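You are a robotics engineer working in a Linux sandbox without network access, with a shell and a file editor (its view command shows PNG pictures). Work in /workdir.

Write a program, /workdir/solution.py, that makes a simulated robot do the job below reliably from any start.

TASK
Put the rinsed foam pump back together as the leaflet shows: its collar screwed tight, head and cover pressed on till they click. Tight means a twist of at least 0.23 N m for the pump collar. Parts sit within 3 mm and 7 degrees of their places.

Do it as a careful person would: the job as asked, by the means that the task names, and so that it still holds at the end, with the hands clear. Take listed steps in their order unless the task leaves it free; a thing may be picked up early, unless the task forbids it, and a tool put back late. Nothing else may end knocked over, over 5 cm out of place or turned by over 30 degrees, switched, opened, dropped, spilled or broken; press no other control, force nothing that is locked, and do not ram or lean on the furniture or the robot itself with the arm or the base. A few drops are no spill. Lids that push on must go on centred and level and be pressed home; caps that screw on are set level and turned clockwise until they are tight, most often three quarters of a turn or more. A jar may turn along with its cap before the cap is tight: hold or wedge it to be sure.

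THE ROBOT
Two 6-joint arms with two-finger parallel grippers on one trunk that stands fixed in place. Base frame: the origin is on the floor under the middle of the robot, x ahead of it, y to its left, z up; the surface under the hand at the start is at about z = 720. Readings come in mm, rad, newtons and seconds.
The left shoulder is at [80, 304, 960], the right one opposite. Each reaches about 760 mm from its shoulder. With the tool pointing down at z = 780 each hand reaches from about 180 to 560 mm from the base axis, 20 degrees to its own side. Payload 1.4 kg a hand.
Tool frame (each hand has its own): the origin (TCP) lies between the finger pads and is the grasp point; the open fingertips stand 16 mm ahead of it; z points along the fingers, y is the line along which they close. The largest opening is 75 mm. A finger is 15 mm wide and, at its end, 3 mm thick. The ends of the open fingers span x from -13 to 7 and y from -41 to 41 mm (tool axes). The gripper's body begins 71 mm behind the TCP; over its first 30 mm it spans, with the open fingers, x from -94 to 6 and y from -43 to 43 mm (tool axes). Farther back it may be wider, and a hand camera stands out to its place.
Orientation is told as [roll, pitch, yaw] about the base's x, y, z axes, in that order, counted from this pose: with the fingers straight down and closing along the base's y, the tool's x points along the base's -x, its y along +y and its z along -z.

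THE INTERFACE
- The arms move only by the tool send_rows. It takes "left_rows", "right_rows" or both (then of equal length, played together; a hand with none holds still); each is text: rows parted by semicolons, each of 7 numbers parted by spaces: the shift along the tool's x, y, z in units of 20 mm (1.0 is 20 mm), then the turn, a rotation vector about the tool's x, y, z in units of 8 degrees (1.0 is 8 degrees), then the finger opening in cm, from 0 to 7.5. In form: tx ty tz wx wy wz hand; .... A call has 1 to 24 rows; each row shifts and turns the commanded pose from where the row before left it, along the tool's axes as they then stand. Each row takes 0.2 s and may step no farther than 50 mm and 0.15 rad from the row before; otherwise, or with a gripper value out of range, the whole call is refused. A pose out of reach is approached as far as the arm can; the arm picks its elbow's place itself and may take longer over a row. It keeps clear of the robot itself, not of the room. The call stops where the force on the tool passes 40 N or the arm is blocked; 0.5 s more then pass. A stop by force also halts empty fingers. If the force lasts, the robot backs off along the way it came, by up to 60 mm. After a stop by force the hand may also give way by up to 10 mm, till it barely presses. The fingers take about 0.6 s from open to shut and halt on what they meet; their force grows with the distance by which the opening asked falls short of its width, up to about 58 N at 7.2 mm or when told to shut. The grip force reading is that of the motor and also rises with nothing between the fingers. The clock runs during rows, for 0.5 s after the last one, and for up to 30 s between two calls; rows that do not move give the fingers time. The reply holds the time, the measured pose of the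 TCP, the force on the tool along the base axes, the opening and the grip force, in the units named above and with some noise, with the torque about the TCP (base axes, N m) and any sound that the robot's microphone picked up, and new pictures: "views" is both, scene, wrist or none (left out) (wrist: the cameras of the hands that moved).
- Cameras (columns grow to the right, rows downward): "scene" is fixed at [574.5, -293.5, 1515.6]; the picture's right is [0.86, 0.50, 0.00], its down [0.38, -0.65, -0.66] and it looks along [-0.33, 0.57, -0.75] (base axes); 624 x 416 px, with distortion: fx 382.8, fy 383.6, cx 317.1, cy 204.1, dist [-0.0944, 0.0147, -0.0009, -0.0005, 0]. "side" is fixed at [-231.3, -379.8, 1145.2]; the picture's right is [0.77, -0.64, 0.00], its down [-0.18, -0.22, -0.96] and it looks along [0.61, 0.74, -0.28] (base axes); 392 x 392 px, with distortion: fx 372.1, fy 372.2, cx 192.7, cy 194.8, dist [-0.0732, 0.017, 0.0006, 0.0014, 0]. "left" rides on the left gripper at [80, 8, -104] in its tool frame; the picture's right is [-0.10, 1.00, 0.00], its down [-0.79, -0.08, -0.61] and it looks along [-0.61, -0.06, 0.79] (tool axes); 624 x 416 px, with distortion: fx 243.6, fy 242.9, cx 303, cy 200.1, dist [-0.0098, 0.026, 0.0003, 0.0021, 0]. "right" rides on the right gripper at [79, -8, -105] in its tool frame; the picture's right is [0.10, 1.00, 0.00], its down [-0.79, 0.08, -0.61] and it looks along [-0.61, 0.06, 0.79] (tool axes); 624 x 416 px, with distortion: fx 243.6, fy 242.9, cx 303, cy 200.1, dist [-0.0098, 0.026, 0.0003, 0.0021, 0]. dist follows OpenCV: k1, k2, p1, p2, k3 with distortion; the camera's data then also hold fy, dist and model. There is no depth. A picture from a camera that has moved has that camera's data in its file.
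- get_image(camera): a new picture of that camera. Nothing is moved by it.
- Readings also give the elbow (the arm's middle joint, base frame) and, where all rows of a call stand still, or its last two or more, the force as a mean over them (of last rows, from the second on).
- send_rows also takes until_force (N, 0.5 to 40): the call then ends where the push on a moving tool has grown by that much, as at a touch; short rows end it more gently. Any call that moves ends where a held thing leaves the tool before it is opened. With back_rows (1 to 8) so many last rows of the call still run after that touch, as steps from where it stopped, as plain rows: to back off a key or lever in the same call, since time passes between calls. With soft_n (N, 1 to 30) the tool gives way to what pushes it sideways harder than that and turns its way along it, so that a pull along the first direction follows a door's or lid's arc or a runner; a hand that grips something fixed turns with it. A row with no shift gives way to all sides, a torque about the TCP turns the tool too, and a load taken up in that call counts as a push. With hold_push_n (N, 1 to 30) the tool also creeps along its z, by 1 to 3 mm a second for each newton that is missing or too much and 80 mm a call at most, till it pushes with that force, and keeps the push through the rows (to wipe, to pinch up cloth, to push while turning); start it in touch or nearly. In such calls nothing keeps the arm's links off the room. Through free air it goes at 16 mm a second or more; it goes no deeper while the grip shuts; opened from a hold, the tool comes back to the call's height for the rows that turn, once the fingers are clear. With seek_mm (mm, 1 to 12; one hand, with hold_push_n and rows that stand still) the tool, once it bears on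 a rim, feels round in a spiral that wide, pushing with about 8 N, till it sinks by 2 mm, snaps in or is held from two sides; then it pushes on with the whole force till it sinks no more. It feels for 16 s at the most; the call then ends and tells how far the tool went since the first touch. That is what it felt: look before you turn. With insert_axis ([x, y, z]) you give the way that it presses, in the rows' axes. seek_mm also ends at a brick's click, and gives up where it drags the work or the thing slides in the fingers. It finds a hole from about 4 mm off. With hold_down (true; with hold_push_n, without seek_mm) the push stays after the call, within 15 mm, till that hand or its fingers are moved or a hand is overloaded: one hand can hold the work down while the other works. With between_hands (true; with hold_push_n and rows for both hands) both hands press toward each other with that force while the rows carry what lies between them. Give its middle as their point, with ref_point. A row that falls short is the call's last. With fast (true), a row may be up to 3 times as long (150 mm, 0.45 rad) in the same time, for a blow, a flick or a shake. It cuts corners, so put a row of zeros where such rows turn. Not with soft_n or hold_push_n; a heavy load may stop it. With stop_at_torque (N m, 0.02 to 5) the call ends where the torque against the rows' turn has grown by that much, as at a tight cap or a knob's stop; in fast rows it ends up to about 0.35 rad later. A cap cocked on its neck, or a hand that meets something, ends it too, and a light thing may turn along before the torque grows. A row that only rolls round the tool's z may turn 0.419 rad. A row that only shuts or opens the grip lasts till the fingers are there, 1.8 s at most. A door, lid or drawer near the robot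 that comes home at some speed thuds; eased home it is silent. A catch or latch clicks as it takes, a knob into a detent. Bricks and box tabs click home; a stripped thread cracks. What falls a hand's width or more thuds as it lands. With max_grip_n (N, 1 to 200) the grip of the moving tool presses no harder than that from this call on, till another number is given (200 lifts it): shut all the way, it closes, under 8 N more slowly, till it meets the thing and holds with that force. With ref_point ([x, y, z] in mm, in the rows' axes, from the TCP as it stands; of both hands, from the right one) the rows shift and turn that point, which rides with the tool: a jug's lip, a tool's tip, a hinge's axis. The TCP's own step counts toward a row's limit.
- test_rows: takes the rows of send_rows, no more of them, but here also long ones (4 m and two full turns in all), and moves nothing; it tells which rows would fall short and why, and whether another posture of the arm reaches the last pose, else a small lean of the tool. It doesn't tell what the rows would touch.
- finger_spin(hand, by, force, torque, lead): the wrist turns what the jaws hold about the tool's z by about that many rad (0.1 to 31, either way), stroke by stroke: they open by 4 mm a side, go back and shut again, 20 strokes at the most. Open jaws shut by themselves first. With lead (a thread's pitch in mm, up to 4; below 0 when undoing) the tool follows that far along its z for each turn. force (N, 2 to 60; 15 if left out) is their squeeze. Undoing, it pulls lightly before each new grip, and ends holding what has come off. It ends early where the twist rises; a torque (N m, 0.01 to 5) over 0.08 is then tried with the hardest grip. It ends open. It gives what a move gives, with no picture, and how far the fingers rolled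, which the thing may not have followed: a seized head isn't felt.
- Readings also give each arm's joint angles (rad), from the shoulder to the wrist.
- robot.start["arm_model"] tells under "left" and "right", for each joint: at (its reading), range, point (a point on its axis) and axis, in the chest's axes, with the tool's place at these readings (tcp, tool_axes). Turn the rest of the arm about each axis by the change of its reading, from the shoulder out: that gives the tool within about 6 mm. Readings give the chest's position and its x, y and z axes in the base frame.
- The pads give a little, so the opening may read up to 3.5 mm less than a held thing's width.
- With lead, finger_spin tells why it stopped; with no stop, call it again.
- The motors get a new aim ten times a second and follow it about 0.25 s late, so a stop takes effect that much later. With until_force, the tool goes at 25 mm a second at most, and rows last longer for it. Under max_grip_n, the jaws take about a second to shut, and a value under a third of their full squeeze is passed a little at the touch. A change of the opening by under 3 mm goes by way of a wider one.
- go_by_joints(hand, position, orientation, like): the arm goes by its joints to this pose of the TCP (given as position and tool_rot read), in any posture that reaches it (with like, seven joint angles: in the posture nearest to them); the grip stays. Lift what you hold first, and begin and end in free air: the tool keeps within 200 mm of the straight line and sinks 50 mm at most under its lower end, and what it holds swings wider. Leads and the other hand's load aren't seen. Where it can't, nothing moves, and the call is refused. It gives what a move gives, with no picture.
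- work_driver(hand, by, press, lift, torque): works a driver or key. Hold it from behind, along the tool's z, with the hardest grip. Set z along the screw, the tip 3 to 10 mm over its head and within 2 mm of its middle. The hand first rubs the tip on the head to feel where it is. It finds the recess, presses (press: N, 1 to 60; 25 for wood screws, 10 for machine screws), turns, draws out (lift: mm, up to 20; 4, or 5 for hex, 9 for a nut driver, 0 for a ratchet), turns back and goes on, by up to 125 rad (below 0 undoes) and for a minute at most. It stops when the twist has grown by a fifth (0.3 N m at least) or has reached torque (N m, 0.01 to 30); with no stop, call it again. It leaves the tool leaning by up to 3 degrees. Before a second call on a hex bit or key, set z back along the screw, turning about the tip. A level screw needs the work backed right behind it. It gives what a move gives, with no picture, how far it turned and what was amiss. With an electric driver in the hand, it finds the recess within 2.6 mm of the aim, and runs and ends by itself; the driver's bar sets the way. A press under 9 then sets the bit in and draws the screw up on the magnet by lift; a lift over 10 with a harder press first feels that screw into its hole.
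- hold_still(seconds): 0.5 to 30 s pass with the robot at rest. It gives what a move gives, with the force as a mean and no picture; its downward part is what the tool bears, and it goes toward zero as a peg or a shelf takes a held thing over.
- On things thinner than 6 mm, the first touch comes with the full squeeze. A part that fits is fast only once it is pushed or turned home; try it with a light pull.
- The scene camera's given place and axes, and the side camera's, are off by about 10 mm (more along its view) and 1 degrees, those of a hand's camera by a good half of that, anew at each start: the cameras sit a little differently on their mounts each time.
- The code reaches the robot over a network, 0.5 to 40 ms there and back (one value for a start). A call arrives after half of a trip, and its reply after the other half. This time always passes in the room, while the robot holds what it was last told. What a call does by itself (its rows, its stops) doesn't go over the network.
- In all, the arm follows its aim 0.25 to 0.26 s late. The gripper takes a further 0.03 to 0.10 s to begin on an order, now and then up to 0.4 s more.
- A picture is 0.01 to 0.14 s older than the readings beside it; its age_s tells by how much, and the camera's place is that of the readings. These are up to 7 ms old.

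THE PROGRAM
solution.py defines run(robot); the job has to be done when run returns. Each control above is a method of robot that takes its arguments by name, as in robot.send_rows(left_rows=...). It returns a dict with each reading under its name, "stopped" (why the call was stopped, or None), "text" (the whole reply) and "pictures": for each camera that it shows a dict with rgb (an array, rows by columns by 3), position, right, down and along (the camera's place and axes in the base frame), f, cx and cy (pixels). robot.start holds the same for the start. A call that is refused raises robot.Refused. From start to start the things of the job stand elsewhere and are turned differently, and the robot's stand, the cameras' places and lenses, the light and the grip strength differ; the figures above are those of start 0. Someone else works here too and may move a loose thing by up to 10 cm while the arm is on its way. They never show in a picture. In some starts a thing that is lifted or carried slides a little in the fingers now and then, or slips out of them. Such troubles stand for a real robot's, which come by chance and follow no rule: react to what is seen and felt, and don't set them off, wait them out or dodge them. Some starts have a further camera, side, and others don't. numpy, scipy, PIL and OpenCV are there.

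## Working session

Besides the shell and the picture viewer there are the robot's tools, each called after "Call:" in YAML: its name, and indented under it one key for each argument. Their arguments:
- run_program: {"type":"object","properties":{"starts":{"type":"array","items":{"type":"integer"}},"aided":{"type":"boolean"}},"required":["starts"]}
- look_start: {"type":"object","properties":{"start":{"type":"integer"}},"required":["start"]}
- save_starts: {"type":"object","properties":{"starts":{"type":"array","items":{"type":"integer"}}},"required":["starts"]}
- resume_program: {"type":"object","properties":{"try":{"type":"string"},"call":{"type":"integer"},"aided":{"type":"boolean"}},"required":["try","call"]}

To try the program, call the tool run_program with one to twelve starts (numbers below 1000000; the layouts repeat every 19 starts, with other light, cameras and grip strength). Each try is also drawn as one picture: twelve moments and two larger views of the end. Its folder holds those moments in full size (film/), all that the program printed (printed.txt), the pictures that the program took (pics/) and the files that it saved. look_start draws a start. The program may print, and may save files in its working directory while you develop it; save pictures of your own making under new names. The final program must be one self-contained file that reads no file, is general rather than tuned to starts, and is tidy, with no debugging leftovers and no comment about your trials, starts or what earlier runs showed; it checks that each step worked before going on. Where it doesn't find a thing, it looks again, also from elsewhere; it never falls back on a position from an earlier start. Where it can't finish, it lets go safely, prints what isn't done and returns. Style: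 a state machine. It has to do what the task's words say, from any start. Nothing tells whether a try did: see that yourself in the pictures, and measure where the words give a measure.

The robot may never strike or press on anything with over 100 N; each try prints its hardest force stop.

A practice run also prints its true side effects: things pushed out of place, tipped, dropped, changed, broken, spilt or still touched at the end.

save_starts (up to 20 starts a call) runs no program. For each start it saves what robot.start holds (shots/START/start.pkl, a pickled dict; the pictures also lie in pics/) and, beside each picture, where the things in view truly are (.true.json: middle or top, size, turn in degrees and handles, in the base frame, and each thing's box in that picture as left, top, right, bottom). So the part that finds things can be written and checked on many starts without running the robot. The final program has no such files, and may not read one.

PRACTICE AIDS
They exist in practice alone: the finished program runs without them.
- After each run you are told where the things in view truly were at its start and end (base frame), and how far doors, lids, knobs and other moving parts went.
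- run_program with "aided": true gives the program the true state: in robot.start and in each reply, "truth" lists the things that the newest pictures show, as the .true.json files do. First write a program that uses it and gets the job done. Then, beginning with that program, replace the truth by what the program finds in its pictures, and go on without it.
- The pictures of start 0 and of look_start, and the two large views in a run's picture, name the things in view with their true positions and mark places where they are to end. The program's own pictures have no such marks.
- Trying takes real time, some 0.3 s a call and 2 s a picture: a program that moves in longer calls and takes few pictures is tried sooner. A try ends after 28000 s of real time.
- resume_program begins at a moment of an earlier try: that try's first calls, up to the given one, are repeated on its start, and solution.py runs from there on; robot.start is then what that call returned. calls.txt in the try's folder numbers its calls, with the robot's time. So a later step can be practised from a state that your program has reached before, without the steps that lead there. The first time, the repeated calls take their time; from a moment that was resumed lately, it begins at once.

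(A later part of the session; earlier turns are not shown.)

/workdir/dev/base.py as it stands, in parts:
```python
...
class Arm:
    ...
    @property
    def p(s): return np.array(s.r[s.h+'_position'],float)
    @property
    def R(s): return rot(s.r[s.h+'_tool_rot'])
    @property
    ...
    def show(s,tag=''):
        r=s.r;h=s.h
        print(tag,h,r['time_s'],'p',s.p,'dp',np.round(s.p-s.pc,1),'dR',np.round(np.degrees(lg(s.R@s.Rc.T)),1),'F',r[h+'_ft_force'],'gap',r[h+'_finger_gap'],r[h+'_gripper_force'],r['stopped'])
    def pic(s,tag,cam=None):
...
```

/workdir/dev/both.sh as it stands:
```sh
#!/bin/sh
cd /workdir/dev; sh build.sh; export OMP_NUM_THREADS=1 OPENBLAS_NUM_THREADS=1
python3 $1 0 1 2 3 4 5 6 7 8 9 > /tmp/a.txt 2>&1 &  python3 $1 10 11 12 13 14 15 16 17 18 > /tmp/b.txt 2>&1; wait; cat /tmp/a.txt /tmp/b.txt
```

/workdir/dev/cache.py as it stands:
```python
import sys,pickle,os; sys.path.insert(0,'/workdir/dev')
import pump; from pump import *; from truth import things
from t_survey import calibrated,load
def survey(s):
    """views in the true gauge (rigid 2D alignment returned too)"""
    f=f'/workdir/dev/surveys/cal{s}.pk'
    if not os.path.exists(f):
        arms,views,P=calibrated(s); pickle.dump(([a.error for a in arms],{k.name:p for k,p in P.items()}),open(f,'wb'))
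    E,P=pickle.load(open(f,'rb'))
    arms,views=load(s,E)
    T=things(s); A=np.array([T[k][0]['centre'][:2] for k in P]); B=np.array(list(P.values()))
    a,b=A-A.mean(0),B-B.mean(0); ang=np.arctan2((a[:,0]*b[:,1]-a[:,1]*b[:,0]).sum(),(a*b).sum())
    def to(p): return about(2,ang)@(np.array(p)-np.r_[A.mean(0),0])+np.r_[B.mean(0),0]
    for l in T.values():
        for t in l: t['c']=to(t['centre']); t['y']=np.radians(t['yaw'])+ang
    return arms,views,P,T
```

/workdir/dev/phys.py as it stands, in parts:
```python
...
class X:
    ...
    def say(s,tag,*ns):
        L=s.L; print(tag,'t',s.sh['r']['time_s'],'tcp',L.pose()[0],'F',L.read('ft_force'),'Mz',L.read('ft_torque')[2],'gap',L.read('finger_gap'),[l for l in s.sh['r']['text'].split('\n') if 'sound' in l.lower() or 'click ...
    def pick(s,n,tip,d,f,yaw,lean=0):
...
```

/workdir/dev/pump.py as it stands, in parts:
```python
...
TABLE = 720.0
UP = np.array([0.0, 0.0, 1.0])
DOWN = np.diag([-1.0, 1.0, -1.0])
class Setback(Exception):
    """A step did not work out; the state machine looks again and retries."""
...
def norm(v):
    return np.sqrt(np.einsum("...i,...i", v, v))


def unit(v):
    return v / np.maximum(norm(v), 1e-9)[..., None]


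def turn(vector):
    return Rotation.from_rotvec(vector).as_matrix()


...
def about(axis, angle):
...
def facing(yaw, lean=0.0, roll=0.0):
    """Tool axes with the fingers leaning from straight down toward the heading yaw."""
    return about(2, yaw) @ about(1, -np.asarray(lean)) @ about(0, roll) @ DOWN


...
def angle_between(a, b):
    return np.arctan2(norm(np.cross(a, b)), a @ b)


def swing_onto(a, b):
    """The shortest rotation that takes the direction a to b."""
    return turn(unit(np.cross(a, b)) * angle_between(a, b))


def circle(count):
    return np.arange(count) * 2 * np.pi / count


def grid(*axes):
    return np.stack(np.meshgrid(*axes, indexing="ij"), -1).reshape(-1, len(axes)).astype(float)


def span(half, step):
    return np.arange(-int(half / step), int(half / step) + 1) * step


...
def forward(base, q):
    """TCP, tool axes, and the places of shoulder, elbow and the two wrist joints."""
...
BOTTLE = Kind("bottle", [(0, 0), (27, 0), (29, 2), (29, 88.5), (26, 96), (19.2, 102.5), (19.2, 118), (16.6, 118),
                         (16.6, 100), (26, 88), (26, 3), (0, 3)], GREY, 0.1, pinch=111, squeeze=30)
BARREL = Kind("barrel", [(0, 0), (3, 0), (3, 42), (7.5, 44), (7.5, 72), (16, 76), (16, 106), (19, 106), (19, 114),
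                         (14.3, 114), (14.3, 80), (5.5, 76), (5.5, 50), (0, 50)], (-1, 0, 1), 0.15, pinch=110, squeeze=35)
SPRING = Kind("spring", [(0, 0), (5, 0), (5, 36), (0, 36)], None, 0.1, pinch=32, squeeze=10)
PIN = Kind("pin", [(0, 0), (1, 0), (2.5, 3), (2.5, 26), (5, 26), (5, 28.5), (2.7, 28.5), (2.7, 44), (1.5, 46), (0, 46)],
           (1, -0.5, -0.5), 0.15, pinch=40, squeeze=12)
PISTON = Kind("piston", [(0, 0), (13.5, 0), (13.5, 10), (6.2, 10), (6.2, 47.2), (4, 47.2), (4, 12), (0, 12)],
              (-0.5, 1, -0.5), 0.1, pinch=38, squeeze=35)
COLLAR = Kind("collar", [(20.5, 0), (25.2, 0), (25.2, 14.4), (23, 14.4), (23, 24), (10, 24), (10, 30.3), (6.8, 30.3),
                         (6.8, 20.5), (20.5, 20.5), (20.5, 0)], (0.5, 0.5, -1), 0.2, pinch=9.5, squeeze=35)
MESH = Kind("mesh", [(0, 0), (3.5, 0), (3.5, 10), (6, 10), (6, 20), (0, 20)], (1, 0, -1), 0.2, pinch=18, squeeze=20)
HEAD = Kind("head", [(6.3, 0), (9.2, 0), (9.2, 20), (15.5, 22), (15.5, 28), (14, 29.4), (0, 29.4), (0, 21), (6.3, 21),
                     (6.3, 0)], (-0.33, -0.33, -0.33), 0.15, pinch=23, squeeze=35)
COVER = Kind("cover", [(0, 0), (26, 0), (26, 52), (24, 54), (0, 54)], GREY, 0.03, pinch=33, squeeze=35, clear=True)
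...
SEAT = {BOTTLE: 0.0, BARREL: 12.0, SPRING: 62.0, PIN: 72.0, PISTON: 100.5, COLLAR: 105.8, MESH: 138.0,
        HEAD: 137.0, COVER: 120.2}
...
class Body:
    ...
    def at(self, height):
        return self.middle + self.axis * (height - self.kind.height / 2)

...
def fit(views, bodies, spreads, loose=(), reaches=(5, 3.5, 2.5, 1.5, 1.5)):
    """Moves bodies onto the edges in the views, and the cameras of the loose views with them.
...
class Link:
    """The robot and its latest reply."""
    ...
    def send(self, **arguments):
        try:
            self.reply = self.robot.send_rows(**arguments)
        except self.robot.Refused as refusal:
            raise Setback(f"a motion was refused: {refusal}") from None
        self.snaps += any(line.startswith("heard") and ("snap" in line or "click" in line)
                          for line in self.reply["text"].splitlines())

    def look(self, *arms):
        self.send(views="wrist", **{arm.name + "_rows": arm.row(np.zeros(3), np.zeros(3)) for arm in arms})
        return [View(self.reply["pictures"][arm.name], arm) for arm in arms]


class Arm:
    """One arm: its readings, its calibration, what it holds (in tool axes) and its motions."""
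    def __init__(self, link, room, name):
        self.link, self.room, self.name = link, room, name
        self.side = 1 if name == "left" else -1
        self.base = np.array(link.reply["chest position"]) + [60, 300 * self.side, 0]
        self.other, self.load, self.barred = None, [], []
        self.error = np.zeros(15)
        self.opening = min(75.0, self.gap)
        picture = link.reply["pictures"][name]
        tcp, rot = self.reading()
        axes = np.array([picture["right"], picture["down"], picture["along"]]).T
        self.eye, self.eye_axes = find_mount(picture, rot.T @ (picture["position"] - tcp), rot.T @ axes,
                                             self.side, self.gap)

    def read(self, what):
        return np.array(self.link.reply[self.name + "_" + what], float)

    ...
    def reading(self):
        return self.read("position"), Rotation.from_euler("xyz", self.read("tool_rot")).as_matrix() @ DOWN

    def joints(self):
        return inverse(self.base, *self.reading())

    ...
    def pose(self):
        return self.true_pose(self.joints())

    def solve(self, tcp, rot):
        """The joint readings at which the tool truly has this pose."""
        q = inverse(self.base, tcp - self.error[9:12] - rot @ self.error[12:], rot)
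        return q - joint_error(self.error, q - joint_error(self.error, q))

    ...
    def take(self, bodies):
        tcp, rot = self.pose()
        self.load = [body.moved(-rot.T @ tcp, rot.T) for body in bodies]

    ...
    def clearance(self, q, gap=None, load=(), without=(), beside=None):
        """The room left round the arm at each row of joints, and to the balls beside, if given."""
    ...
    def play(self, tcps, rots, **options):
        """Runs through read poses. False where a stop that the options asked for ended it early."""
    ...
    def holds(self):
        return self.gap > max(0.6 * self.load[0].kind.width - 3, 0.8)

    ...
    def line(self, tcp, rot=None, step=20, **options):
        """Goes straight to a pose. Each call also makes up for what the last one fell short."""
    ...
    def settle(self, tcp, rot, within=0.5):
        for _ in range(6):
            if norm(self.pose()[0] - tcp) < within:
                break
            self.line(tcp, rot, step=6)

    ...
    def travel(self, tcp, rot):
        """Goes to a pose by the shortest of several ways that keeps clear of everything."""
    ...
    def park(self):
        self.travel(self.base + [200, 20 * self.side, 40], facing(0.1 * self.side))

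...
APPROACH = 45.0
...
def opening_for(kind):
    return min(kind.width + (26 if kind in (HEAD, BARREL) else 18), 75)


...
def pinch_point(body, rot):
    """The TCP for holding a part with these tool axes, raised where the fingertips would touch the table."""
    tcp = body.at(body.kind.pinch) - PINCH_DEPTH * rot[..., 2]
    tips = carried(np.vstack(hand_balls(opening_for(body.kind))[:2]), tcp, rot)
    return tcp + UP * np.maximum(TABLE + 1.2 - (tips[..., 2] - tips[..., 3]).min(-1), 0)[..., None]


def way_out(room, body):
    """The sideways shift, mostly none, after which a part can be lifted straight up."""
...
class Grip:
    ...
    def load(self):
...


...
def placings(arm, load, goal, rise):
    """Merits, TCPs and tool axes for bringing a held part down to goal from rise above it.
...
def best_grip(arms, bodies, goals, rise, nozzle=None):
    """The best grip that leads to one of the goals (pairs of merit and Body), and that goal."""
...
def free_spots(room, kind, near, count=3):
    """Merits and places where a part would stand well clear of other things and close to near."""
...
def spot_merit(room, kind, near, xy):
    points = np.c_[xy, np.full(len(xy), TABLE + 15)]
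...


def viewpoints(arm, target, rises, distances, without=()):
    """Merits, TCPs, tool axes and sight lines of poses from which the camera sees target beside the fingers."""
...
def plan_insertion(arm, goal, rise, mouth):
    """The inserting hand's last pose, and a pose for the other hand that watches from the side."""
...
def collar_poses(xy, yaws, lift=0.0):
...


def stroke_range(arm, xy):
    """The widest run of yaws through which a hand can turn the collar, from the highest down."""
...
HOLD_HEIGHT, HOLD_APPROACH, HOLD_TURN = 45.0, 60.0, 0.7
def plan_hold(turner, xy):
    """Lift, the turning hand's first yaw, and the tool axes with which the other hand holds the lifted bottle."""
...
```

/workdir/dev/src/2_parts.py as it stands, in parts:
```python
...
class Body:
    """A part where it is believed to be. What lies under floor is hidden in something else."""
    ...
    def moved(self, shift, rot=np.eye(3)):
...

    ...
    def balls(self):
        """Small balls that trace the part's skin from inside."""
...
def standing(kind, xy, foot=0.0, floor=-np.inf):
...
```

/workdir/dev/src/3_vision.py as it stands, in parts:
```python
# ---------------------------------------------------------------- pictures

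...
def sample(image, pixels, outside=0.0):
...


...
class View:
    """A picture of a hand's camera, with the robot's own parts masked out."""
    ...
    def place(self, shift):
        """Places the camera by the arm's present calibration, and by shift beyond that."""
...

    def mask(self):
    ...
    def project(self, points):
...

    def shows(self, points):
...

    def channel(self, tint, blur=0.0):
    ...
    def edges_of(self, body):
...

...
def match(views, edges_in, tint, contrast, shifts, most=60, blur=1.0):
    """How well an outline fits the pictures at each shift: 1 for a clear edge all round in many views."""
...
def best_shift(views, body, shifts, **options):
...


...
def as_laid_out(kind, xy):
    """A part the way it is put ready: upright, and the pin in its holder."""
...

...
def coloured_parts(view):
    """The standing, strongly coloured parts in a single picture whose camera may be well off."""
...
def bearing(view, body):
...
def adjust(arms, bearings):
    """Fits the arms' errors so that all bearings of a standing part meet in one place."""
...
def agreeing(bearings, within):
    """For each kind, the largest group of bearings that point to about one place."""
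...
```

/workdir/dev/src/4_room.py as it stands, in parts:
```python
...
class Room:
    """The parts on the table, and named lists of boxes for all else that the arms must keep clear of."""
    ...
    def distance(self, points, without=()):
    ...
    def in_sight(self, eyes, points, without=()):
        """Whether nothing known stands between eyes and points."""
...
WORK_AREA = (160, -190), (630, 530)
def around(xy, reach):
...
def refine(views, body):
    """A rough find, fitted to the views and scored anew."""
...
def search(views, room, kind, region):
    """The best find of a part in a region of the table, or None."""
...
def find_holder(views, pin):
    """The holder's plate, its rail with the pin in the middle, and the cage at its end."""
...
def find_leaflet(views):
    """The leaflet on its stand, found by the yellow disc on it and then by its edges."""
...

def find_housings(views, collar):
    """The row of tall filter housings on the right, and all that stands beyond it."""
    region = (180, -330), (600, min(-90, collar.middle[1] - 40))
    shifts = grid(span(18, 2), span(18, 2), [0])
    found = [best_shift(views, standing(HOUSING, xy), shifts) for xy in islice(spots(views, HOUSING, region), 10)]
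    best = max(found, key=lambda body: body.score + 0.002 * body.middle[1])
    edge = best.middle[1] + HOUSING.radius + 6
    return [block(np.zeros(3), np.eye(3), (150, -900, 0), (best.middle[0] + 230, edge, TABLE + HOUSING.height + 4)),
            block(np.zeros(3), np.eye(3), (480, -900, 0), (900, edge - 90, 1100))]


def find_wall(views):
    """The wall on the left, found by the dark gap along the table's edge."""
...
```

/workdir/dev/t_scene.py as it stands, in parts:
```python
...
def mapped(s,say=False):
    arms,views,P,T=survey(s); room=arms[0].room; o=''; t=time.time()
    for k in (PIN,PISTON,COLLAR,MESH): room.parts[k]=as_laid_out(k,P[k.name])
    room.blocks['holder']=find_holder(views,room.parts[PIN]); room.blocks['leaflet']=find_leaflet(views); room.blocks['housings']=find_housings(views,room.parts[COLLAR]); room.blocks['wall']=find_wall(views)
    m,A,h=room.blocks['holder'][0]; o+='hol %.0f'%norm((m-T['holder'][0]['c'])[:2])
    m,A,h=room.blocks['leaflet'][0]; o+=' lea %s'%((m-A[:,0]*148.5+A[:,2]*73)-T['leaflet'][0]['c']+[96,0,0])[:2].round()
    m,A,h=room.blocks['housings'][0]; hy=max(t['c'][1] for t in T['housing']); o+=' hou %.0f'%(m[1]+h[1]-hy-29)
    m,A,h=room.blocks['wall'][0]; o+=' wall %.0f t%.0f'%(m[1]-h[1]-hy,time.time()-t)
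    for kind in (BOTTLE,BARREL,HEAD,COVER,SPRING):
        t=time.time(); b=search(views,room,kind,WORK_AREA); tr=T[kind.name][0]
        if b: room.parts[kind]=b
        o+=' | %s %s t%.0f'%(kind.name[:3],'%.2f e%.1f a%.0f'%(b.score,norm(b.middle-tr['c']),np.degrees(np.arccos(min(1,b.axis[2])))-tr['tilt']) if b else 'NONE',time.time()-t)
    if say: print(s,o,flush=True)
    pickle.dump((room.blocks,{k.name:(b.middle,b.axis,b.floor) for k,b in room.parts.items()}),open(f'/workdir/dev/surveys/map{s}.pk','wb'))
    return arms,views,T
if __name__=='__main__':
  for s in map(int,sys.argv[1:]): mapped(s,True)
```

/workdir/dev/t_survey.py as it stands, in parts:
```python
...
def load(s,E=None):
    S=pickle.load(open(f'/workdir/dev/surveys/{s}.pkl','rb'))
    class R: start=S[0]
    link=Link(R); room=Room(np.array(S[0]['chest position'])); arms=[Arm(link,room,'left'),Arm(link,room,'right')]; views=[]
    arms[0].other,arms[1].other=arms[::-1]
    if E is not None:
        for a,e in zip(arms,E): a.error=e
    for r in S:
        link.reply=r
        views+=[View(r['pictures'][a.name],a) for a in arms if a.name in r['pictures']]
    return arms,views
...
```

```bash
cd /workdir/dev/src; cat > 7_job.py <<'E'
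# ---------------------------------------------------------------- the job

# Survey poses: x, y, z, heading, lean and roll.
SURVEY = {
    "right": [(280, 20, 940, 0.2, 0, 0), (330, 30, 950, 0.9, 0.15, 0.3), (380, 130, 990, 1.1, 0.8, 0),
              (350, -50, 940, 1.9, 0, 0), (420, -50, 940, 0.4, 0.2, 0), (300, -120, 950, 0.7, 0.3, -0.3),
              (260, -100, 940, 0.1, -0.2, 0)],
    "left": [(290, 340, 950, 0, 0, 0), (400, 330, 930, 0.3, 0.1, 0), (420, 200, 930, -0.3, 0.15, 0),
             (330, 200, 930, 0.9, 0, 0), (240, 300, 930, -0.1, -0.25, 0.3), (350, 200, 930, -1.7, 0, 0),
             (400, 130, 980, -0.5, 0.6, 0), (340, 40, 950, -0.9, 0.2, -0.3), (260, 120, 930, -0.2, -0.2, 0)]}
WORK_SPOT = np.array([325.0, 140.0])


@dataclass
class Joint:
    """How a part goes onto the pump. Heights are over the table."""
    receiver: Kind   # what it has to be centred on
    mouth: float     # where it meets that
    levels: tuple    # heights of its foot at which it is centred by sight
    inside: float    # the height of its foot once it has gone in
    snaps: bool = False


JOINTS = {BARREL: Joint(BOTTLE, 118, (132, 48), 32), SPRING: Joint(BARREL, 126, (138,), 106),
          PIN: Joint(BARREL, 126, (136,), 97), PISTON: Joint(BARREL, 126, (140, 129), 104),
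          COLLAR: Joint(PISTON, 140, (158, 131), 113.5), MESH: Joint(PISTON, 147.7, (160, 151), 142),
          HEAD: Joint(MESH, 158, (170, 161), 146, True), COVER: Joint(COLLAR, 130, (178, 134), 126, True)}
ON_THREAD = 112.0
TIGHT = 0.45
MOST_SETBACKS = 40


class Job:
    """The state machine: each state is a method that returns the next one."""

    def __init__(self, robot):
        self.link = Link(robot)
        self.room = Room(np.array(robot.start["chest position"], float))
        self.arms = [Arm(self.link, self.room, name) for name in ("left", "right")]
        self.arms[0].other, self.arms[1].other = self.arms[::-1]
        self.start_views = [View(robot.start["pictures"][arm.name], arm) for arm in self.arms]
        self.pump, self.last_seen = [], {}
        self.surveyed = self.run_down = self.tight = False
        self.hand = self.goal = self.nozzle = None
        self.setbacks = self.misses = 0

    def run(self):
        state = self.survey
        while state:
            try:
                state = state()
            except Setback as setback:
                print(f"setback: {setback}")
                self.setbacks += 1
                state = self.recover if self.setbacks < MOST_SETBACKS else self.give_up

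    @property
    def kind(self):
        """The part whose turn it is."""
        return next((kind for kind in SEAT if kind not in self.pump), None)

    @property
    def spot(self):
        return self.room.parts[BOTTLE].middle[:2]

    def put_pump(self, xy):
        for kind in self.pump:
            self.room.parts[kind] = standing(kind, xy, ON_THREAD if kind is COLLAR and not self.run_down else SEAT[kind])

    # ------------------------------------------------------------ finding things

    def survey(self):
        """Looks over the table, calibrates the arms by what they saw, and maps the room."""
        views = list(self.start_views)
        for arm in self.arms:
            arm.grip(0)
        for arm in self.arms[::-1]:
            arm.other.park()
            for *place, heading, lean, roll in SURVEY[arm.name]:
                arm.travel(np.array(place) + 8 * self.setbacks * UP, facing(heading + 0.1 * self.setbacks, lean, roll))
                views += self.link.look(arm)
        bearings = agreeing([bearing(view, body) for view in views for body in coloured_parts(view)], 45)
        if len({kind for _, kind, _, _ in bearings} | {PIN}) < 3 or all(b[1] is not PIN for b in bearings):
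            raise Setback("too few parts were seen")
        room = self.room
        room.parts = {kind: as_laid_out(kind, xy) for kind, xy in adjust(self.arms, bearings).items()}
        for view in views:
            view.place(np.zeros(3))
        room.blocks.update(holder=find_holder(views, room.parts[PIN]), leaflet=find_leaflet(views), wall=find_wall(views),
                           housings=find_housings(views, min(body.middle[1] for body in room.parts.values())))
        for kind in (BOTTLE, BARREL, COLLAR, PISTON, MESH, HEAD, COVER, SPRING):
            if kind not in room.parts and (body := search(views, room, kind, WORK_AREA)):
                room.parts[kind] = body
        self.survey_views, self.surveyed = views, True
        return self.choose

    def look_at(self, target, earlier=(), rises=(0.7, 1.0), distances=(190, 240), without=()):
        """A picture of a place, from another side than the earlier ones."""
        options = []
        for arm in (arm for arm in self.arms if not arm.load):
            merits, tcps, rots, sights = viewpoints(arm, target, rises, distances, without)
            for view in earlier:
                if view.shows(target) and norm(target - view.eye) < 330:
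                    merits = merits - 3 * np.maximum(sights @ unit(target - view.eye) - 0.5, 0)
            if len(merits):
                options.append((merits.max() - 0.3 * (arm is not self.hand), arm, tcps[merits.argmax()], rots[merits.argmax()]))
        if not options:
            return []
        _, arm, tcp, rot = max(options, key=lambda option: option[0])
        self.make_way(arm)
        arm.travel(tcp, rot)
        return self.link.look(arm)

    def make_way(self, arm):
        self.hand = arm
        arm.other.park()

    def study(self, body):
        """Looks at a part closely from two sides and finds it anew in those pictures."""
        views = []
        for _ in range(2):
            views += self.look_at(np.r_[body.middle[:2], max(body.middle[2], TABLE + 12)], views, without=(body.kind,))
        return search(views, self.room, body.kind, around(body.middle, 40 + body.kind.height / 2)), views

    def hunt(self, kind):
        """Looks for a part where it is likeliest and has been looked for least, till it is found."""
        (x0, y0), (x1, y1) = WORK_AREA
        places = grid(np.arange(x0 + 10, x1, 20), np.arange(y0 + 10, y1, 20), [TABLE + 14])
        places = places[self.room.distance(places, ("table",)) > 3]
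        near = self.last_seen.get(kind)
        hope = np.ones(len(places)) if near is None else 0.03 + np.exp(-(norm(places[:, :2] - near[:2]) / 110) ** 2)
        views, counted = [], self.survey_views if near is None else []
        for _ in range(16):
            for view in counted:
                seen = view.shows(places) & (norm(places - view.eye) < 380) & self.room.in_sight(view.eye, places)
                hope[seen] *= 0.3
            target = places[((cdist(places, places) < 50) @ hope * hope).argmax()]
            counted = self.look_at(target, views)
            views += counted
            hope[norm(places - target) < 30] *= 0.5
            body = search(views, self.room, kind, around(target, 170)) if counted else None
            if body:
                body, counted = self.study(body)
                views += counted
                if body:
                    self.room.parts[kind] = body
                    return body
        self.setbacks += MOST_SETBACKS // 4
        raise Setback(f"the {kind.name} is nowhere to be seen")

    def lose(self, kind, why):
        self.last_seen[kind] = self.room.parts.pop(kind).middle
        raise Setback(f"the {kind.name} {why}")

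    def pump_shift(self, view, shifts):
        """The shift at which the pump fits a picture best, and how well."""
        bodies = [self.room.parts[kind] for kind in self.pump if kind not in (SPRING, PIN)][-3:]
        merit = sum(match([view], lambda _: view.edges_of(body), body.kind.tint, body.kind.contrast, shifts)
                    for body in bodies) / len(bodies)
        return shifts[merit.argmax()], merit.max()

    def compare(self, arm, extra, spread):
        """The pump's visible parts and one more body, measured by both cameras, as this arm finds them."""
        own, side = self.link.look(arm, arm.other)
        shift, score = self.pump_shift(own, grid(span(12, 1), span(12, 1), [0]))
        self.put_pump(self.spot + shift[:2])
        shift, side_score = self.pump_shift(side, grid(span(16, 1), span(16, 1), [0]) @ side.axes.T)
        if max(score, side_score) < 0.2:
            self.lose(BOTTLE, "is not where it was")
        side.place(-shift)
        side.mask()
        reach = 3 * np.array(spread[:3])
        extra = best_shift([own, side], extra, grid(*(span(r, max(1, r / 5)) for r in reach)))
        bodies = [self.room.parts[kind] for kind in self.pump if kind not in (SPRING, PIN, extra.kind)] + [extra]
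        bodies = fit([own, side], bodies, [(2, 2, 0.5, 0.003)] * (len(bodies) - 1) + [spread], [own, side], (3, 2, 1.5, 1.5))
        bodies = {body.kind: body.moved(-own.shift) for body in bodies}
        self.put_pump(np.mean([bodies[kind].middle[:2] for kind in self.pump if kind in bodies], 0))
        return bodies, own.shift[2]

    # ------------------------------------------------------------ fetching a part

    def choose(self):
        """Decides on the next step of the leaflet."""
        if self.pump and BOTTLE not in self.room.parts:
            return self.find_pump
        if COLLAR in self.pump and not self.tight:
            return self.tighten if self.run_down else self.screw
        kind = self.kind
        if kind is None:
            return self.finish
        body = self.room.parts.get(kind) or self.hunt(kind)
        if kind is BOTTLE and body.upright and self.stands_well(body):
            self.pump = [BOTTLE]
            return self.choose
        if not body.upright and not self.study_is_fresh(body):
            self.room.parts[kind], _ = self.study(body)
            if self.room.parts[kind] is None:
                self.room.parts[kind] = body
                self.lose(kind, "is not where it seemed to be")
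        return self.fetch

    def study_is_fresh(self, body):
        return False

    def stands_well(self, bottle):
        merit = spot_merit(self.room, BOTTLE, WORK_SPOT, bottle.middle[None, :2])[0]
        return (merit > min(free_spots(self.room, BOTTLE, WORK_SPOT, 1)[0][0] - 0.8, 0.5)
                and len(stroke_range(self.arms[0], bottle.middle[:2])) > 35
                and plan_hold(self.arms[0], bottle.middle[:2])[1] is not None)

    def find_pump(self):
        for kind in self.pump:
            self.room.parts.pop(kind, None)
        bottle = self.hunt(BOTTLE)
        self.put_pump(bottle.middle[:2])
        return self.choose

    def fetch(self):
        """Picks the next part in a grip that leads to its seat or, failing that, to a better place."""
        kind, room = self.kind, self.room
        body = room.parts[kind]
        bodies = [body] + [replace(body, axis=-body.axis)] * (kind is SPRING and not body.upright)
        grip = None
        if kind is not BOTTLE:
            seat = standing(kind, self.spot, SEAT[kind])
            grip, self.goal = best_grip(self.arms, bodies, [(0, seat)], JOINTS[kind].levels[0] + 15 - SEAT[kind], self.nozzle)
        direct = grip is not None
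        if not direct:
            spots = free_spots(room, kind, WORK_SPOT)
            grip, self.goal = best_grip(self.arms, bodies, [(merit, standing(kind, xy)) for merit, xy in spots], 60)
        if grip is None:
            self.lose(kind, "cannot be gripped where it seems to be")
        self.pick(grip)
        return self.insert if direct else self.put_down

    def pick(self, grip):
        arm, body, rot, kind = grip.arm, grip.body, grip.rot, grip.body.kind
        self.make_way(arm)
        arm.grip(opening_for(kind))
        arm.travel(pinch_point(body, rot) - APPROACH * rot[:, 2], rot)
        for back, reach in ((14, 16), (0, 7)):
            view, = self.link.look(arm)
            seen = refine([view], best_shift([view], body, grid(span(reach, 1), span(reach, 1), [0])))
            if seen.score < 0.3:
                self.lose(kind, "is not where it was")
            self.room.parts[kind] = seen
            if kind is HEAD and seen.upright and back:
                self.nozzle = find_nozzle(view, seen)
                if abs(self.nozzle @ rot[:, 1]) > 0.7:
                    raise Setback("the head's nozzle would be between the fingers")
            if norm(seen.middle - grip.body.middle) > 14:
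                raise Setback(f"the {kind.name} has moved")
            body, rot = seen, swing_onto(body.axis, seen.axis) @ rot
            tcp = pinch_point(body, rot) - back * rot[:, 2]
            if not arm.line(tcp, rot, step=8, until_force=12):
                raise Setback(f"a finger met something at the {kind.name}")
            arm.settle(tcp, rot, 0.7)
        out = way_out(self.room, body)
        arm.grip(0, kind.squeeze)
        if not -4 < arm.gap - kind.width < 5:
            arm.grip(opening_for(kind))
            self.lose(kind, "is not between the fingers")
        arm.take([self.room.parts.pop(kind) and body])
        arm.load = [centred(arm.load[0])]
        if out.any():
            arm.line(arm.pose()[0] + out, rot, step=6)
        arm.line(arm.pose()[0] + 50 * UP, rot, step=12)

    def release(self, arm, rise=45):
        """Opens the fingers and lifts them clear."""
        arm.load = []
        arm.grip(arm.gap + (7 if arm.gap < 14 else 14))
        tcp, rot = arm.pose()
        arm.line(tcp + 14 * UP, rot, step=5)
        arm.line(tcp + rise * UP, rot)

    def put_down(self):
        """Sets the held part on the table."""
        arm, goal = self.hand, self.goal
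        merits, tcps, rots = placings(arm, arm.load[0], goal, 60)
        if merits.max() == -np.inf:
            raise Setback(f"the {goal.kind.name} cannot be set down there")
        tcp, rot = tcps[merits.argmax()], rots[merits.argmax()]
        arm.travel(tcp + 50 * UP, rot)
        arm.line(tcp + 12 * UP, rot, step=10)
        self.lower(arm, tcp - 12 * UP, rot, 3.5, step=3)
        self.room.parts[goal.kind] = replace(goal, middle=np.r_[arm.held()[0].middle[:2], goal.middle[2]])
        self.release(arm)
        view, = self.link.look(arm)
        seen = refine([view], best_shift([view], self.room.parts[goal.kind], grid(span(8, 1), span(8, 1), [0])))
        if seen.score < 0.3:
            self.lose(goal.kind, "did not stay as it was put")
        self.room.parts[goal.kind] = seen
        if goal.kind is BOTTLE and goal.upright:
            self.pump = self.pump or [BOTTLE]
        return self.choose

    # ------------------------------------------------------------ putting it together

    def lower(self, arm, tcp, rot, push, step=2.0):
        """Goes straight down to tcp in small steps, till the push on the tool has grown by push newtons."""
        rest = arm.read("ft_force")[2]
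        for _ in range(int((arm.pose()[0] - tcp)[2] / step * 1.3) + 8):
            left = (arm.pose()[0] - tcp)[2]
            if left < 0.5 or arm.read("ft_force")[2] > max(rest, 0) + push:
                break
            arm.line(tcp + UP * max(left - step, 0), rot, step=3)

    def centre(self, arm, joint, level):
        """Holds the part upright over the pump with its foot at level; gives the TCP and axes that do so."""
        kind = arm.load[0].kind
        for _ in range(5):
            bodies, lift = self.compare(arm, arm.held()[0], (2, 2, 2, 0.03))
            held, receiver = bodies[kind], bodies[joint.receiver]
            if held.score < 0.3:
                raise Setback(f"the {kind.name} is not seen in the fingers")
            arm.take([held])
            height = np.clip(joint.mouth - level, 0, kind.height)
            aim = np.r_[receiver.middle[:2], TABLE - lift + level + height]
            rot = swing_onto(held.axis, UP) @ arm.pose()[1]
            tcp = aim - rot @ arm.load[0].at(height)
            miss, tilt = aim - held.at(height), angle_between(held.axis, UP)
            trace(kind, level, miss, tilt, bodies, lift)
            if norm(miss[:2]) < 0.35 and abs(miss[2]) < 1.5 and tilt < 0.025:
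                break
            arm.line(tcp, rot, step=5)
            arm.settle(tcp, rot, 0.3)
            if level == joint.levels[0] and len(joint.levels) > 1 and norm(miss) < 4 and tilt < 0.05:
                break
        return tcp, rot

    def insert(self):
        """Centres the held part on the pump and lowers it in."""
        arm = self.hand
        kind, joint = self.kind, JOINTS[self.kind]
        seat = ON_THREAD - 1 if kind is COLLAR else SEAT[kind]
        rise = joint.levels[0] + 15 - seat
        (last, rot), watch = plan_insertion(arm, standing(kind, self.spot, seat), rise, np.r_[self.spot, TABLE + joint.mouth])
        foot = (last + rot @ arm.load[0].at(0))[2] - TABLE
        arm.travel(last + (joint.levels[0] + 15 - foot) * UP, rot)
        arm.other.grip(75)
        arm.other.travel(*watch)
        tcp, height = arm.pose()[0], joint.levels[0] + 15
        for level in joint.levels:
            tcp = tcp - (height - level) * UP
            arm.line(tcp, rot, step=5, until_force=10)
            arm.settle(tcp, rot)
            (tcp, rot), height = self.centre(arm, joint, level), level
        for _ in range(4):
            self.lower(arm, tcp - (height - max(foot, joint.inside - 1 if joint.snaps else 0)) * UP, rot, 6)
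            reached = height - (tcp - arm.pose()[0])[2]
            print(kind.name, "reached", round(reached, 1), "of", round(foot, 1), arm.read("ft_force"))
            if reached < max(joint.inside, foot + 2):
                break
            arm.settle(tcp, rot)
            tcp, rot = self.centre(arm, joint, height)
        else:
            raise Setback(f"the {kind.name} does not go in")
        self.link.snaps = 0
        if joint.snaps:
            self.lower(arm, tcp - (height - seat + 14) * UP, rot, 15, step=1.5)
            print("snaps", self.link.snaps, arm.read("ft_force"))
            arm.line(arm.pose()[0] + 4 * UP, rot, step=3)
        self.room.parts[kind] = standing(kind, self.spot, seat)
        self.release(arm)
        return self.check

    def check(self):
        """Sees whether the part just let go sits as it should."""
        kind, arm = self.kind, self.hand
        if kind in (SPRING, PIN):
            view, = self.look_at(np.r_[self.spot, TABLE + JOINTS[kind].mouth], (), (1.45, 1.55), (130, 160, 190), SEAT)
        else:
            expected = self.room.parts.pop(kind)
            bodies, lift = self.compare(arm, expected, (1.5, 1.5, 4, 0.05))
            body = self.room.parts[kind] = bodies[kind]
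            high = body.at(0)[2] + lift - expected.at(0)[2]
            print(kind.name, "check: high %.1f tilt %.1f score %.2f" % (high, np.degrees(angle_between(body.axis, UP)), body.score))
        self.pump.append(kind)
        self.put_pump(self.spot)
        return self.choose

    def grip_collar(self, arm, yaw, squeeze):
        """Takes the pump's collar from straight above."""
        tcp, rot = collar_poses(self.spot, yaw)
        arm.grip(72)
        arm.travel(tcp + 40 * UP, rot)
        view, = self.link.look(arm)
        shift, score = self.pump_shift(view, grid(span(15, 1), span(15, 1), [0]))
        if score < 0.2:
            self.lose(BOTTLE, "is not where it was")
        collar, = fit([view], [self.room.parts[COLLAR].moved(shift)], [(3, 3, 2, 0.002)], reaches=(3, 2, 1.5))
        self.put_pump(collar.middle)
        tcp, rot = collar_poses(self.spot, yaw)
        if not arm.line(tcp, rot, step=8, until_force=12):
            raise Setback("a finger met the pump")
        arm.settle(tcp, rot)
        arm.grip(0, squeeze)
        if abs(arm.gap - COLLAR.width) > 4:
            raise Setback("the collar is not between the fingers")

    def spin(self, arm, yaws, push):
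        """Turns the gripped collar through the yaws while pressing the pump on the table."""
        xy = self.spot
        for part in np.array_split(yaws[2::2], max(1, len(yaws) // 14)):
            tcps, rots = collar_poses(xy, part)
            tcps = np.c_[np.linspace(arm.pose()[0][:2], xy, len(part) + 1)[1:], np.full(len(part), arm.pose()[0][2])]
            arm.play(*forward(arm.base, arm.solve(tcps, rots))[:2], hold_push_n=push)
        self.put_pump(arm.pose()[0])
        self.release(arm, 40)

    def collar_height(self, arm):
        """How far the collar's foot is over its seat."""
        target = np.r_[self.spot, TABLE + 125]
        merits, tcps, rots, _ = viewpoints(arm.other, target, (0.2, 0.4), (170, 215), SEAT)
        merits[arm.other.clearance(arm.other.solve(tcps, rots), 75.0, beside=arm.balls(arm.joints())) < 15] = -np.inf
        arm.other.grip(75)
        arm.other.travel(tcps[merits.argmax()], rots[merits.argmax()])
        bodies, lift = self.compare(arm, self.room.parts[COLLAR], (1.5, 1.5, 3, 0.02))
        print("collar", {k.name: (round(b.at(0)[2] + lift - TABLE - SEAT[k], 1), round(b.score, 2)) for k, b in bodies.items()})
        return bodies[COLLAR].at(0)[2] + lift - TABLE - SEAT[COLLAR]

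    def screw(self):
        """Runs the collar down its thread while the bottle stands on the table."""
        arm = self.arms[0]
        self.make_way(arm)
        turned = 0.0
        while turned < 11:
            yaws = stroke_range(arm, self.spot)
            if len(yaws) < 10:
                raise Setback("there is no room to turn the collar")
            self.grip_collar(arm, yaws[0], 35)
            self.spin(arm, yaws, 8)
            turned += yaws[0] - yaws[-1]
        self.run_down = True
        self.put_pump(self.spot)
        self.collar_height(arm)
        return self.choose

    def tighten(self):
        """Lifts the pump by its collar, holds the bottle with the other hand, and twists."""
        arm = self.arms[0]
        holder = arm.other
        self.make_way(arm)
        _, plan = plan_hold(arm, self.spot)
        if plan is None:
            raise Setback("there is no room to hold the bottle")
        lift, yaw, hold_rot = plan
        self.grip_collar(arm, yaw, 58)
        xy, (down, rot) = self.spot, arm.pose()
        hold = np.r_[xy, TABLE + lift + HOLD_HEIGHT] - 4 * hold_rot[:, 2]
        holder.grip(75)
        arm.take([self.room.parts.pop(kind) for kind in (COLLAR, BOTTLE, BARREL, SPRING, PIN, PISTON)])
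        arm.line(down + lift * UP, rot, step=12)
        holder.travel(hold - (HOLD_APPROACH - 4) * hold_rot[:, 2], hold_rot)
        view, = self.link.look(holder)
        collar = best_shift([view], arm.held()[0], grid(span(14, 1), span(14, 1), [0]) @ view.axes.T)
        print("hold shift", collar.middle - arm.held()[0].middle, collar.score)
        hold += collar.middle - arm.held()[0].middle
        if not holder.line(hold, hold_rot, step=8, until_force=12):
            raise Setback("a finger met the bottle")
        holder.settle(hold, hold_rot)
        holder.grip(0, 50)
        if abs(holder.gap - 2 * BOTTLE.radius) > 4:
            raise Setback("the bottle is not between the fingers")
        tcp, start = arm.pose()
        rest = arm.read("ft_torque")[2] - holder.read("ft_torque")[2]
        for angle in np.arange(0.03, HOLD_TURN, 0.03):
            arm.link.send(**{arm.name + "_rows": arm.row(np.zeros(3), arm.reading()[1].T @ arm.reading()[1] @ start.T @ (-0.03 * UP))})
            twist = (arm.read("ft_torque")[2] - holder.read("ft_torque")[2] - rest) / 2
            print("twist %.2f" % twist, arm.read("ft_torque"), holder.read("ft_torque"))
            if twist > TIGHT:
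                self.tight = True
                break
        arm.link.send(**{arm.name + "_rows": arm.row(np.zeros(3), start.T @ (0.1 * UP))})
        holder.grip(75)
        holder.line(hold - HOLD_APPROACH * hold_rot[:, 2], hold_rot, step=10)
        rot = swing_onto(arm.held()[0].axis, UP) @ arm.pose()[1]
        arm.line(down + 10 * UP, rot, step=10)
        self.lower(arm, down - 12 * UP, rot, 3.5, step=3)
        self.put_pump(arm.pose()[0])
        self.release(arm)
        return self.choose

    # ------------------------------------------------------------ the end, and mishaps

    def recover(self):
        for arm in self.arms:
            if arm.load and not arm.holds():
                self.last_seen[arm.load[0].kind] = arm.held()[0].middle
                arm.load = []
            if not arm.load and arm.clearance(arm.joints()[None])[0] < 15:
                tcp, rot = arm.pose()
                arm.grip(arm.gap + 14)
                arm.line(tcp - 45 * rot[:, 2], rot, step=8)
        if not self.surveyed:
            return self.survey
        if self.hand and self.hand.load:
            return self.put_down if self.kind is BOTTLE else self.insert
        return self.choose

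    def finish(self):
        for arm in self.arms:
            arm.park()
        print("The pump is assembled.")

    def give_up(self):
        print("Not done:", ", ".join(kind.name for kind in SEAT if kind not in self.pump))


def centred(body):
    """A part in tool axes once the fingers have closed on it: it lies in their middle plane."""
    pinch = body.at(body.kind.pinch) * [1, 0, 1]
    axis = unit(body.axis * [1, 0, 1])
    return Body(body.kind, pinch - axis * (body.kind.pinch - body.kind.height / 2), axis)


def find_nozzle(view, head):
    ways = about(2, circle(36))[:, :, 0]
    dark = sum(sample(view.channel(HEAD.tint, 0.7), view.project(head.at(h) + 18 * ways)) for h in (24, 27))
    return ways[np.argmax(dark + np.roll(dark, 1) + np.roll(dark, -1))]


def trace(kind, level, miss, tilt, bodies, lift):
    print(" ", kind.name, level, "miss", miss.round(2), "tilt %.1f lift %.1f" % (np.degrees(tilt), lift),
          " ".join("%s %.2f" % (k.name[:3], b.score) for k, b in bodies.items()))


def run(robot):
    Job(robot).run()
E
sed -i 's/def find_housings(views, collar):/def find_housings(views, rightmost):/; s/min(-90, collar.middle\[1\] - 40)/min(-90, rightmost - 40)/' 4_room.py; cd ..; sed -i 's/find_housings(views,room.parts\[COLLAR\])/find_housings(views,min(b.middle[1] for b in room.parts.values()))/' t_scene.py
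cat > t_plan.py <<'E'
from cache import *; import time
np.set_printoptions(suppress=True,linewidth=220,precision=1)
class Fake:
    class Refused(Exception): pass
    def __init__(s,start): s.start=start; s.r=dict(start); s.n=0
    def send_rows(s,views=None,**kw):
        s.n+=1; s.r=r=dict(s.r); r['text']=''; r['stopped']=None
        for h in ('left','right'):
            if h+'_rows' in kw:
                p=np.array(r[h+'_position'],float); R=Rotation.from_euler('xyz',r[h+'_tool_rot']).as_matrix()@DOWN
                for row in kw[h+'_rows'].split(';'):
                    v=np.array(row.split(),float); assert norm(v[:3])<2.5 and norm(v[3:6])*8<np.degrees(0.15),v
                    p=p+R@v[:3]*20; R=R@turn(np.radians(8*v[3:6])); r[h+'_finger_gap']=max(v[6]*10,s.w.get(h,0))
                r[h+'_position']=p; r[h+'_tool_rot']=Rotation.from_matrix(R@DOWN).as_euler('xyz')
        return r
def plan(s):
    S=pickle.load(open(f'surveys/{s}.pkl','rb')); E,P=pickle.load(open(f'surveys/cal{s}.pk','rb')); blocks,parts=pickle.load(open(f'surveys/map{s}.pk','rb'))
    rb=Fake(S[0]); rb.w={}; job=Job(rb); room=job.room; room.blocks=blocks
    for a,e in zip(job.arms,E): a.error=e
    room.parts={k:Body(k,*parts[k.name]) for k in SEAT}
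    if s==14: _,_,_,T=survey(s); room.parts[SPRING]=Body(SPRING,T['spring'][0]['c'],UP)
    def pick(grip):
        arm=grip.arm; job.make_way(arm); arm.grip(opening_for(grip.body.kind)); tcp=pinch_point(grip.body,grip.rot)
        arm.travel(tcp-APPROACH*grip.rot[:,2],grip.rot); arm.line(tcp,grip.rot); out=way_out(room,grip.body); rb.w[arm.name]=grip.body.kind.width; arm.grip(0)
        room.parts.pop(grip.body.kind); arm.take([grip.body]); arm.line(tcp+out+50*UP,grip.rot)
        o.append('%s:%s%.2f/%.1f%s'%(grip.body.kind.name[:3],arm.name[0],grip.lean,grip.merit,' out%s'%out.round() if out.any() else ''))
    job.pick=pick; o=[]; t=time.time()
    for kind in SEAT:
      try:
        if kind is BOTTLE and job.stands_well(room.parts[BOTTLE]): job.pump=[BOTTLE]; o.append('stay%s'%job.spot.round()); continue
        nxt=job.fetch(); arm=job.hand
        if nxt==job.put_down:
            m,tcps,rots=placings(arm,arm.load[0],job.goal,60); arm.travel(tcps[m.argmax()]+50*UP,rots[m.argmax()]); room.parts[kind]=job.goal; o.append('PUT%s'%job.goal.middle[:2])
        else:
            joint=JOINTS[kind]; seat=ON_THREAD-1 if kind is COLLAR else SEAT[kind]
            (last,rot),watch=plan_insertion(arm,standing(kind,job.spot,seat),joint.levels[0]+15-seat,np.r_[job.spot,TABLE+joint.mouth])
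            foot=(last+rot@arm.load[0].at(0))[2]-TABLE; arm.travel(last+(joint.levels[0]+15-foot)*UP,rot); arm.other.grip(75); arm.other.travel(*watch)
            eye=watch[0]+watch[1]@arm.other.eye; own=last+rot@arm.eye; c=np.r_[job.spot,0]
            o.append('(f%d d%d a%d)'%(foot-seat,norm((eye-c)[:2]),np.degrees(angle_between((eye-c)*[1,1,0],(own-c)*[1,1,0]))))
            arm.line(last+45*UP,rot)
        arm.load=[]; rb.w={}; arm.grip(30); job.pump.append(kind); job.put_pump(job.spot)
        if kind is COLLAR:
            y=stroke_range(job.arms[0],job.spot); m,p=plan_hold(job.arms[0],job.spot); o.append('[turn %.1f hold %s]'%(y[0]-y[-1],p and (p[0],round(m,1)))); job.run_down=True
      except Setback as e:
        o.append('!!%s'%e); room.parts.pop(kind,None); job.pump.append(kind); job.put_pump(job.spot)
        for a in job.arms: a.load=[]
    print(s,' '.join(o),'t%.0f'%(time.time()-t),flush=True)
if __name__=='__main__':
  for s in map(int,sys.argv[1:]): plan(s)
E
sh both.sh t_plan.py
```

```text
0 bot:l-0.15/1.6 PUT[300.  90.] bar:l-1.05/1.7 (f0 d198 a108) spr:l0.00/2.0 !!the right arm has no clear way pin:l0.00/2.0 !!the pin cannot be brought to the pump in this grip pis:l0.00/2.0 !!the piston cannot be brought to the pump in this grip col:l0.00/2.0 (f0 d198 a115) [turn 4.2 hold None] mes:l0.15/2.0 (f0 d198 a79) hea:l0.15/2.0 !!the head cannot be brought to the pump in this grip cov:l0.60/1.8 (f0 d198 a113) t22
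1 stay[348. 245.] bar:l-1.20/0.9 !!the right arm has no clear way spr:l0.00/2.0 (f39 d210 a75) pin:l0.00/2.0 (f19 d210 a75) pis:l0.00/1.7 (f0 d210 a75) col:l0.00/2.0 (f0 d210 a70) [turn 4.3 hold (120, np.float64(3.8))] mes:l0.00/2.0 (f0 d210 a90) hea:l0.00/2.0 (f0 d210 a70) cov:l0.00/2.0 (f0 d210 a70) t23
2 stay[385. 214.] bar:l-1.05/1.8 (f0 d210 a115) spr:l0.00/1.9 (f39 d176 a75) pin:l0.00/2.0 !!the pin cannot be brought to the pump in this grip pis:l0.00/2.0 (f0 d176 a70) col:l0.00/2.0 (f0 d176 a75) [turn 4.2 hold (150, np.float64(3.4))] mes:l0.00/1.9 (f0 d210 a80) hea:l0.00/2.0 (f0 d210 a105) cov:l0.15/2.0 (f0 d210 a74) t18
3 bot:l0.00/1.8 PUT[280. 130.] bar:l1.20/1.5 (f0 d210 a133) spr:l0.00/1.8 (f39 d210 a62) pin:l0.00/2.0 (f19 d210 a62) pis:l0.00/1.4 (f0 d210 a62) col:l0.00/2.0 (f0 d198 a77) [turn 4.2 hold (60, np.float64(3.2))] mes:l0.00/2.0 !!the mesh cannot be brought to the pump in this grip hea:l0.00/2.0 !!the head cannot be brought to the pump in this grip cov:l0.00/1.8 (f0 d210 a67) t17
4 bot:l0.00/2.0 PUT[280. 160.] !!the barrel cannot be gripped where it seems to be spr:l0.00/2.0 (f39 d210 a65) pin:l0.00/2.0 (f19 d210 a65) pis:l0.00/2.0 (f0 d210 a65) col:l-0.45/1.7 (f0 d210 a77) [turn 4.3 hold None] mes:l0.00/1.7 (f0 d210 a75) hea:l0.00/1.7 (f0 d176 a70) cov:l0.00/1.8 (f0 d210 a75) t17
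5 stay[256. 228.] bar:l1.20/2.0 (f0 d210 a148) spr:l0.00/2.0 (f39 d210 a75) pin:l0.00/2.0 (f19 d210 a75) pis:l0.00/2.0 (f0 d210 a75) col:l0.60/1.6 (f0 d210 a123) [turn 4.3 hold (90, np.float64(4.1))] mes:l0.00/2.0 (f0 d210 a80) hea:l0.00/2.0 (f0 d210 a80) cov:l0.00/2.0 (f0 d210 a75) t17
6 bot:l0.00/1.8 PUT[390. 170.] !!the barrel cannot be gripped where it seems to be spr:l0.00/1.9 (f39 d210 a72) pin:l0.15/2.0 (f19 d210 a71) pis:l0.30/2.0 (f0 d176 a85) col:l-0.15/2.0 (f0 d210 a74) [turn 4.1 hold (60, np.float64(4.0))] mes:l0.00/1.8 (f0 d210 a72) hea:l0.15/2.0 (f0 d210 a71) cov:l0.15/1.8 (f0 d210 a66) t18
7 stay[258. 106.] bar:l-1.20/1.6 (f0 d210 a118) spr:l0.00/1.8 (f39 d176 a83) pin:l0.00/2.0 !!the pin cannot be brought to the pump in this grip pis:l0.00/2.0 (f0 d176 a73) col:l0.00/2.0 !!the right arm has no clear way mes:l-0.15/2.0 (f0 d176 a106) hea:l0.00/2.0 (f0 d176 a73) cov:l-0.30/2.0 (f0 d210 a81) t16
8 bot:l0.15/1.8 PUT[410. 130.] !!the barrel cannot be gripped where it seems to be spr:l0.00/1.8 (f39 d176 a70) pin:l0.00/2.0 (f19 d210 a80) pis:l0.00/1.9 (f0 d210 a80) col:l0.00/2.0 (f0 d176 a70) [turn 4.1 hold (60, np.float64(4.1))] mes:l0.00/1.8 (f0 d210 a80) hea:l0.00/2.0 (f0 d210 a70) cov:l0.00/1.9 !!the right arm has no clear way t19
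9 bot:l0.00/2.0 PUT[290.  80.] !!the barrel cannot be gripped where it seems to be spr:l0.00/1.9 (f39 d176 a68) pin:l0.00/2.0 (f19 d176 a68) pis:l0.00/1.9 (f0 d176 a68) col:l0.00/1.9 (f0 d176 a78) [turn 4.2 hold (90, np.float64(3.3))] mes:l0.15/2.0 !!the mesh cannot be brought to the pump in this grip hea:l0.15/2.0 !!the head cannot be brought to the pump in this grip cov:l0.15/2.0 !!the cover cannot be brought to the pump in this grip t16
10 bot:r0.60/1.5 PUT[280.  10.] bar:l-1.20/1.2 (f0 d198 a124) !!the spring cannot be gripped where it seems to be pin:l0.00/2.0 (f19 d198 a74) pis:l0.00/2.0 (f0 d198 a79) col:l0.00/1.9 !!the collar cannot be brought to the pump in this grip mes:l0.00/2.0 !!the mesh cannot be brought to the pump in this grip hea:l0.45/2.0 !!the head cannot be brought to the pump in this grip cov:l0.15/2.0 !!the cover cannot be brought to the pump in this grip t16
11 bot:l0.00/1.9 PUT[420. 120.] bar:l1.40/1.5 (f0 d210 a94) spr:l-0.45/1.8 (f41 d210 a75) pin:l0.00/2.0 (f19 d210 a72) pis:l0.00/2.0 (f0 d210 a82) col:l0.00/1.8 !!the collar cannot be brought to the pump in this grip mes:l0.00/2.0 (f0 d210 a82) hea:l0.00/2.0 (f0 d210 a57) cov:l0.15/1.9 (f0 d210 a111) t22
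Traceback (most recent call last):
  File "/workdir/dev/t_plan.py", line 31, in plan
    nxt=job.fetch(); arm=job.hand
  File "/workdir/dev/pump.py", line 1529, in fetch
    self.pick(grip)
    ~~~~~~~~~^^^^^^
  File "/workdir/dev/t_plan.py", line 23, in pick
    arm=grip.arm; job.make_way(arm); arm.grip(opening_for(grip.body.kind)); tcp=pinch_point(grip.body,grip.rot)
                  ~~~~~~~~~~~~^^^^^
  File "/workdir/dev/pump.py", line 1412, in make_way
    arm.other.park()
    ~~~~~~~~~~~~~~^^
  File "/workdir/dev/pump.py", line 1086, in park
    self.travel(self.base + [200, 20 * self.side, 40], facing(0.1 * self.side))
    ~~~~~~~~~~~^^^^^^^^^^^^^^^^^^^^^^^^^^^^^^^^^^^^^^^^^^^^^^^^^^^^^^^^^^^^^^^^
  File "/workdir/dev/pump.py", line 1073, in travel
    raise Setback(f"the {self.name} arm has no clear way")
pump.Setback: the right arm has no clear way

During handling of the above exception, another exception occurred:

Traceback (most recent call last):
  File "/workdir/dev/t_plan.py", line 49, in <module>
    for s in map(int,sys.argv[1:]): plan(s)
                                    ~~~~^^^
  File "/workdir/dev/t_plan.py", line 45, in plan
    o.append('!!%s'%e); room.parts.pop(kind,None); job.pump.append(kind); job.put_pump(job.spot)
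                                                                                       ^^^^^^^^
  File "/workdir/dev/pump.py", line 1360, in spot
    return self.room.parts[BOTTLE].middle[:2]
           ~~~~~~~~~~~~~~~^^^^^^^^
KeyError: <pump.Kind object at 0x7fa82df56e40>
```

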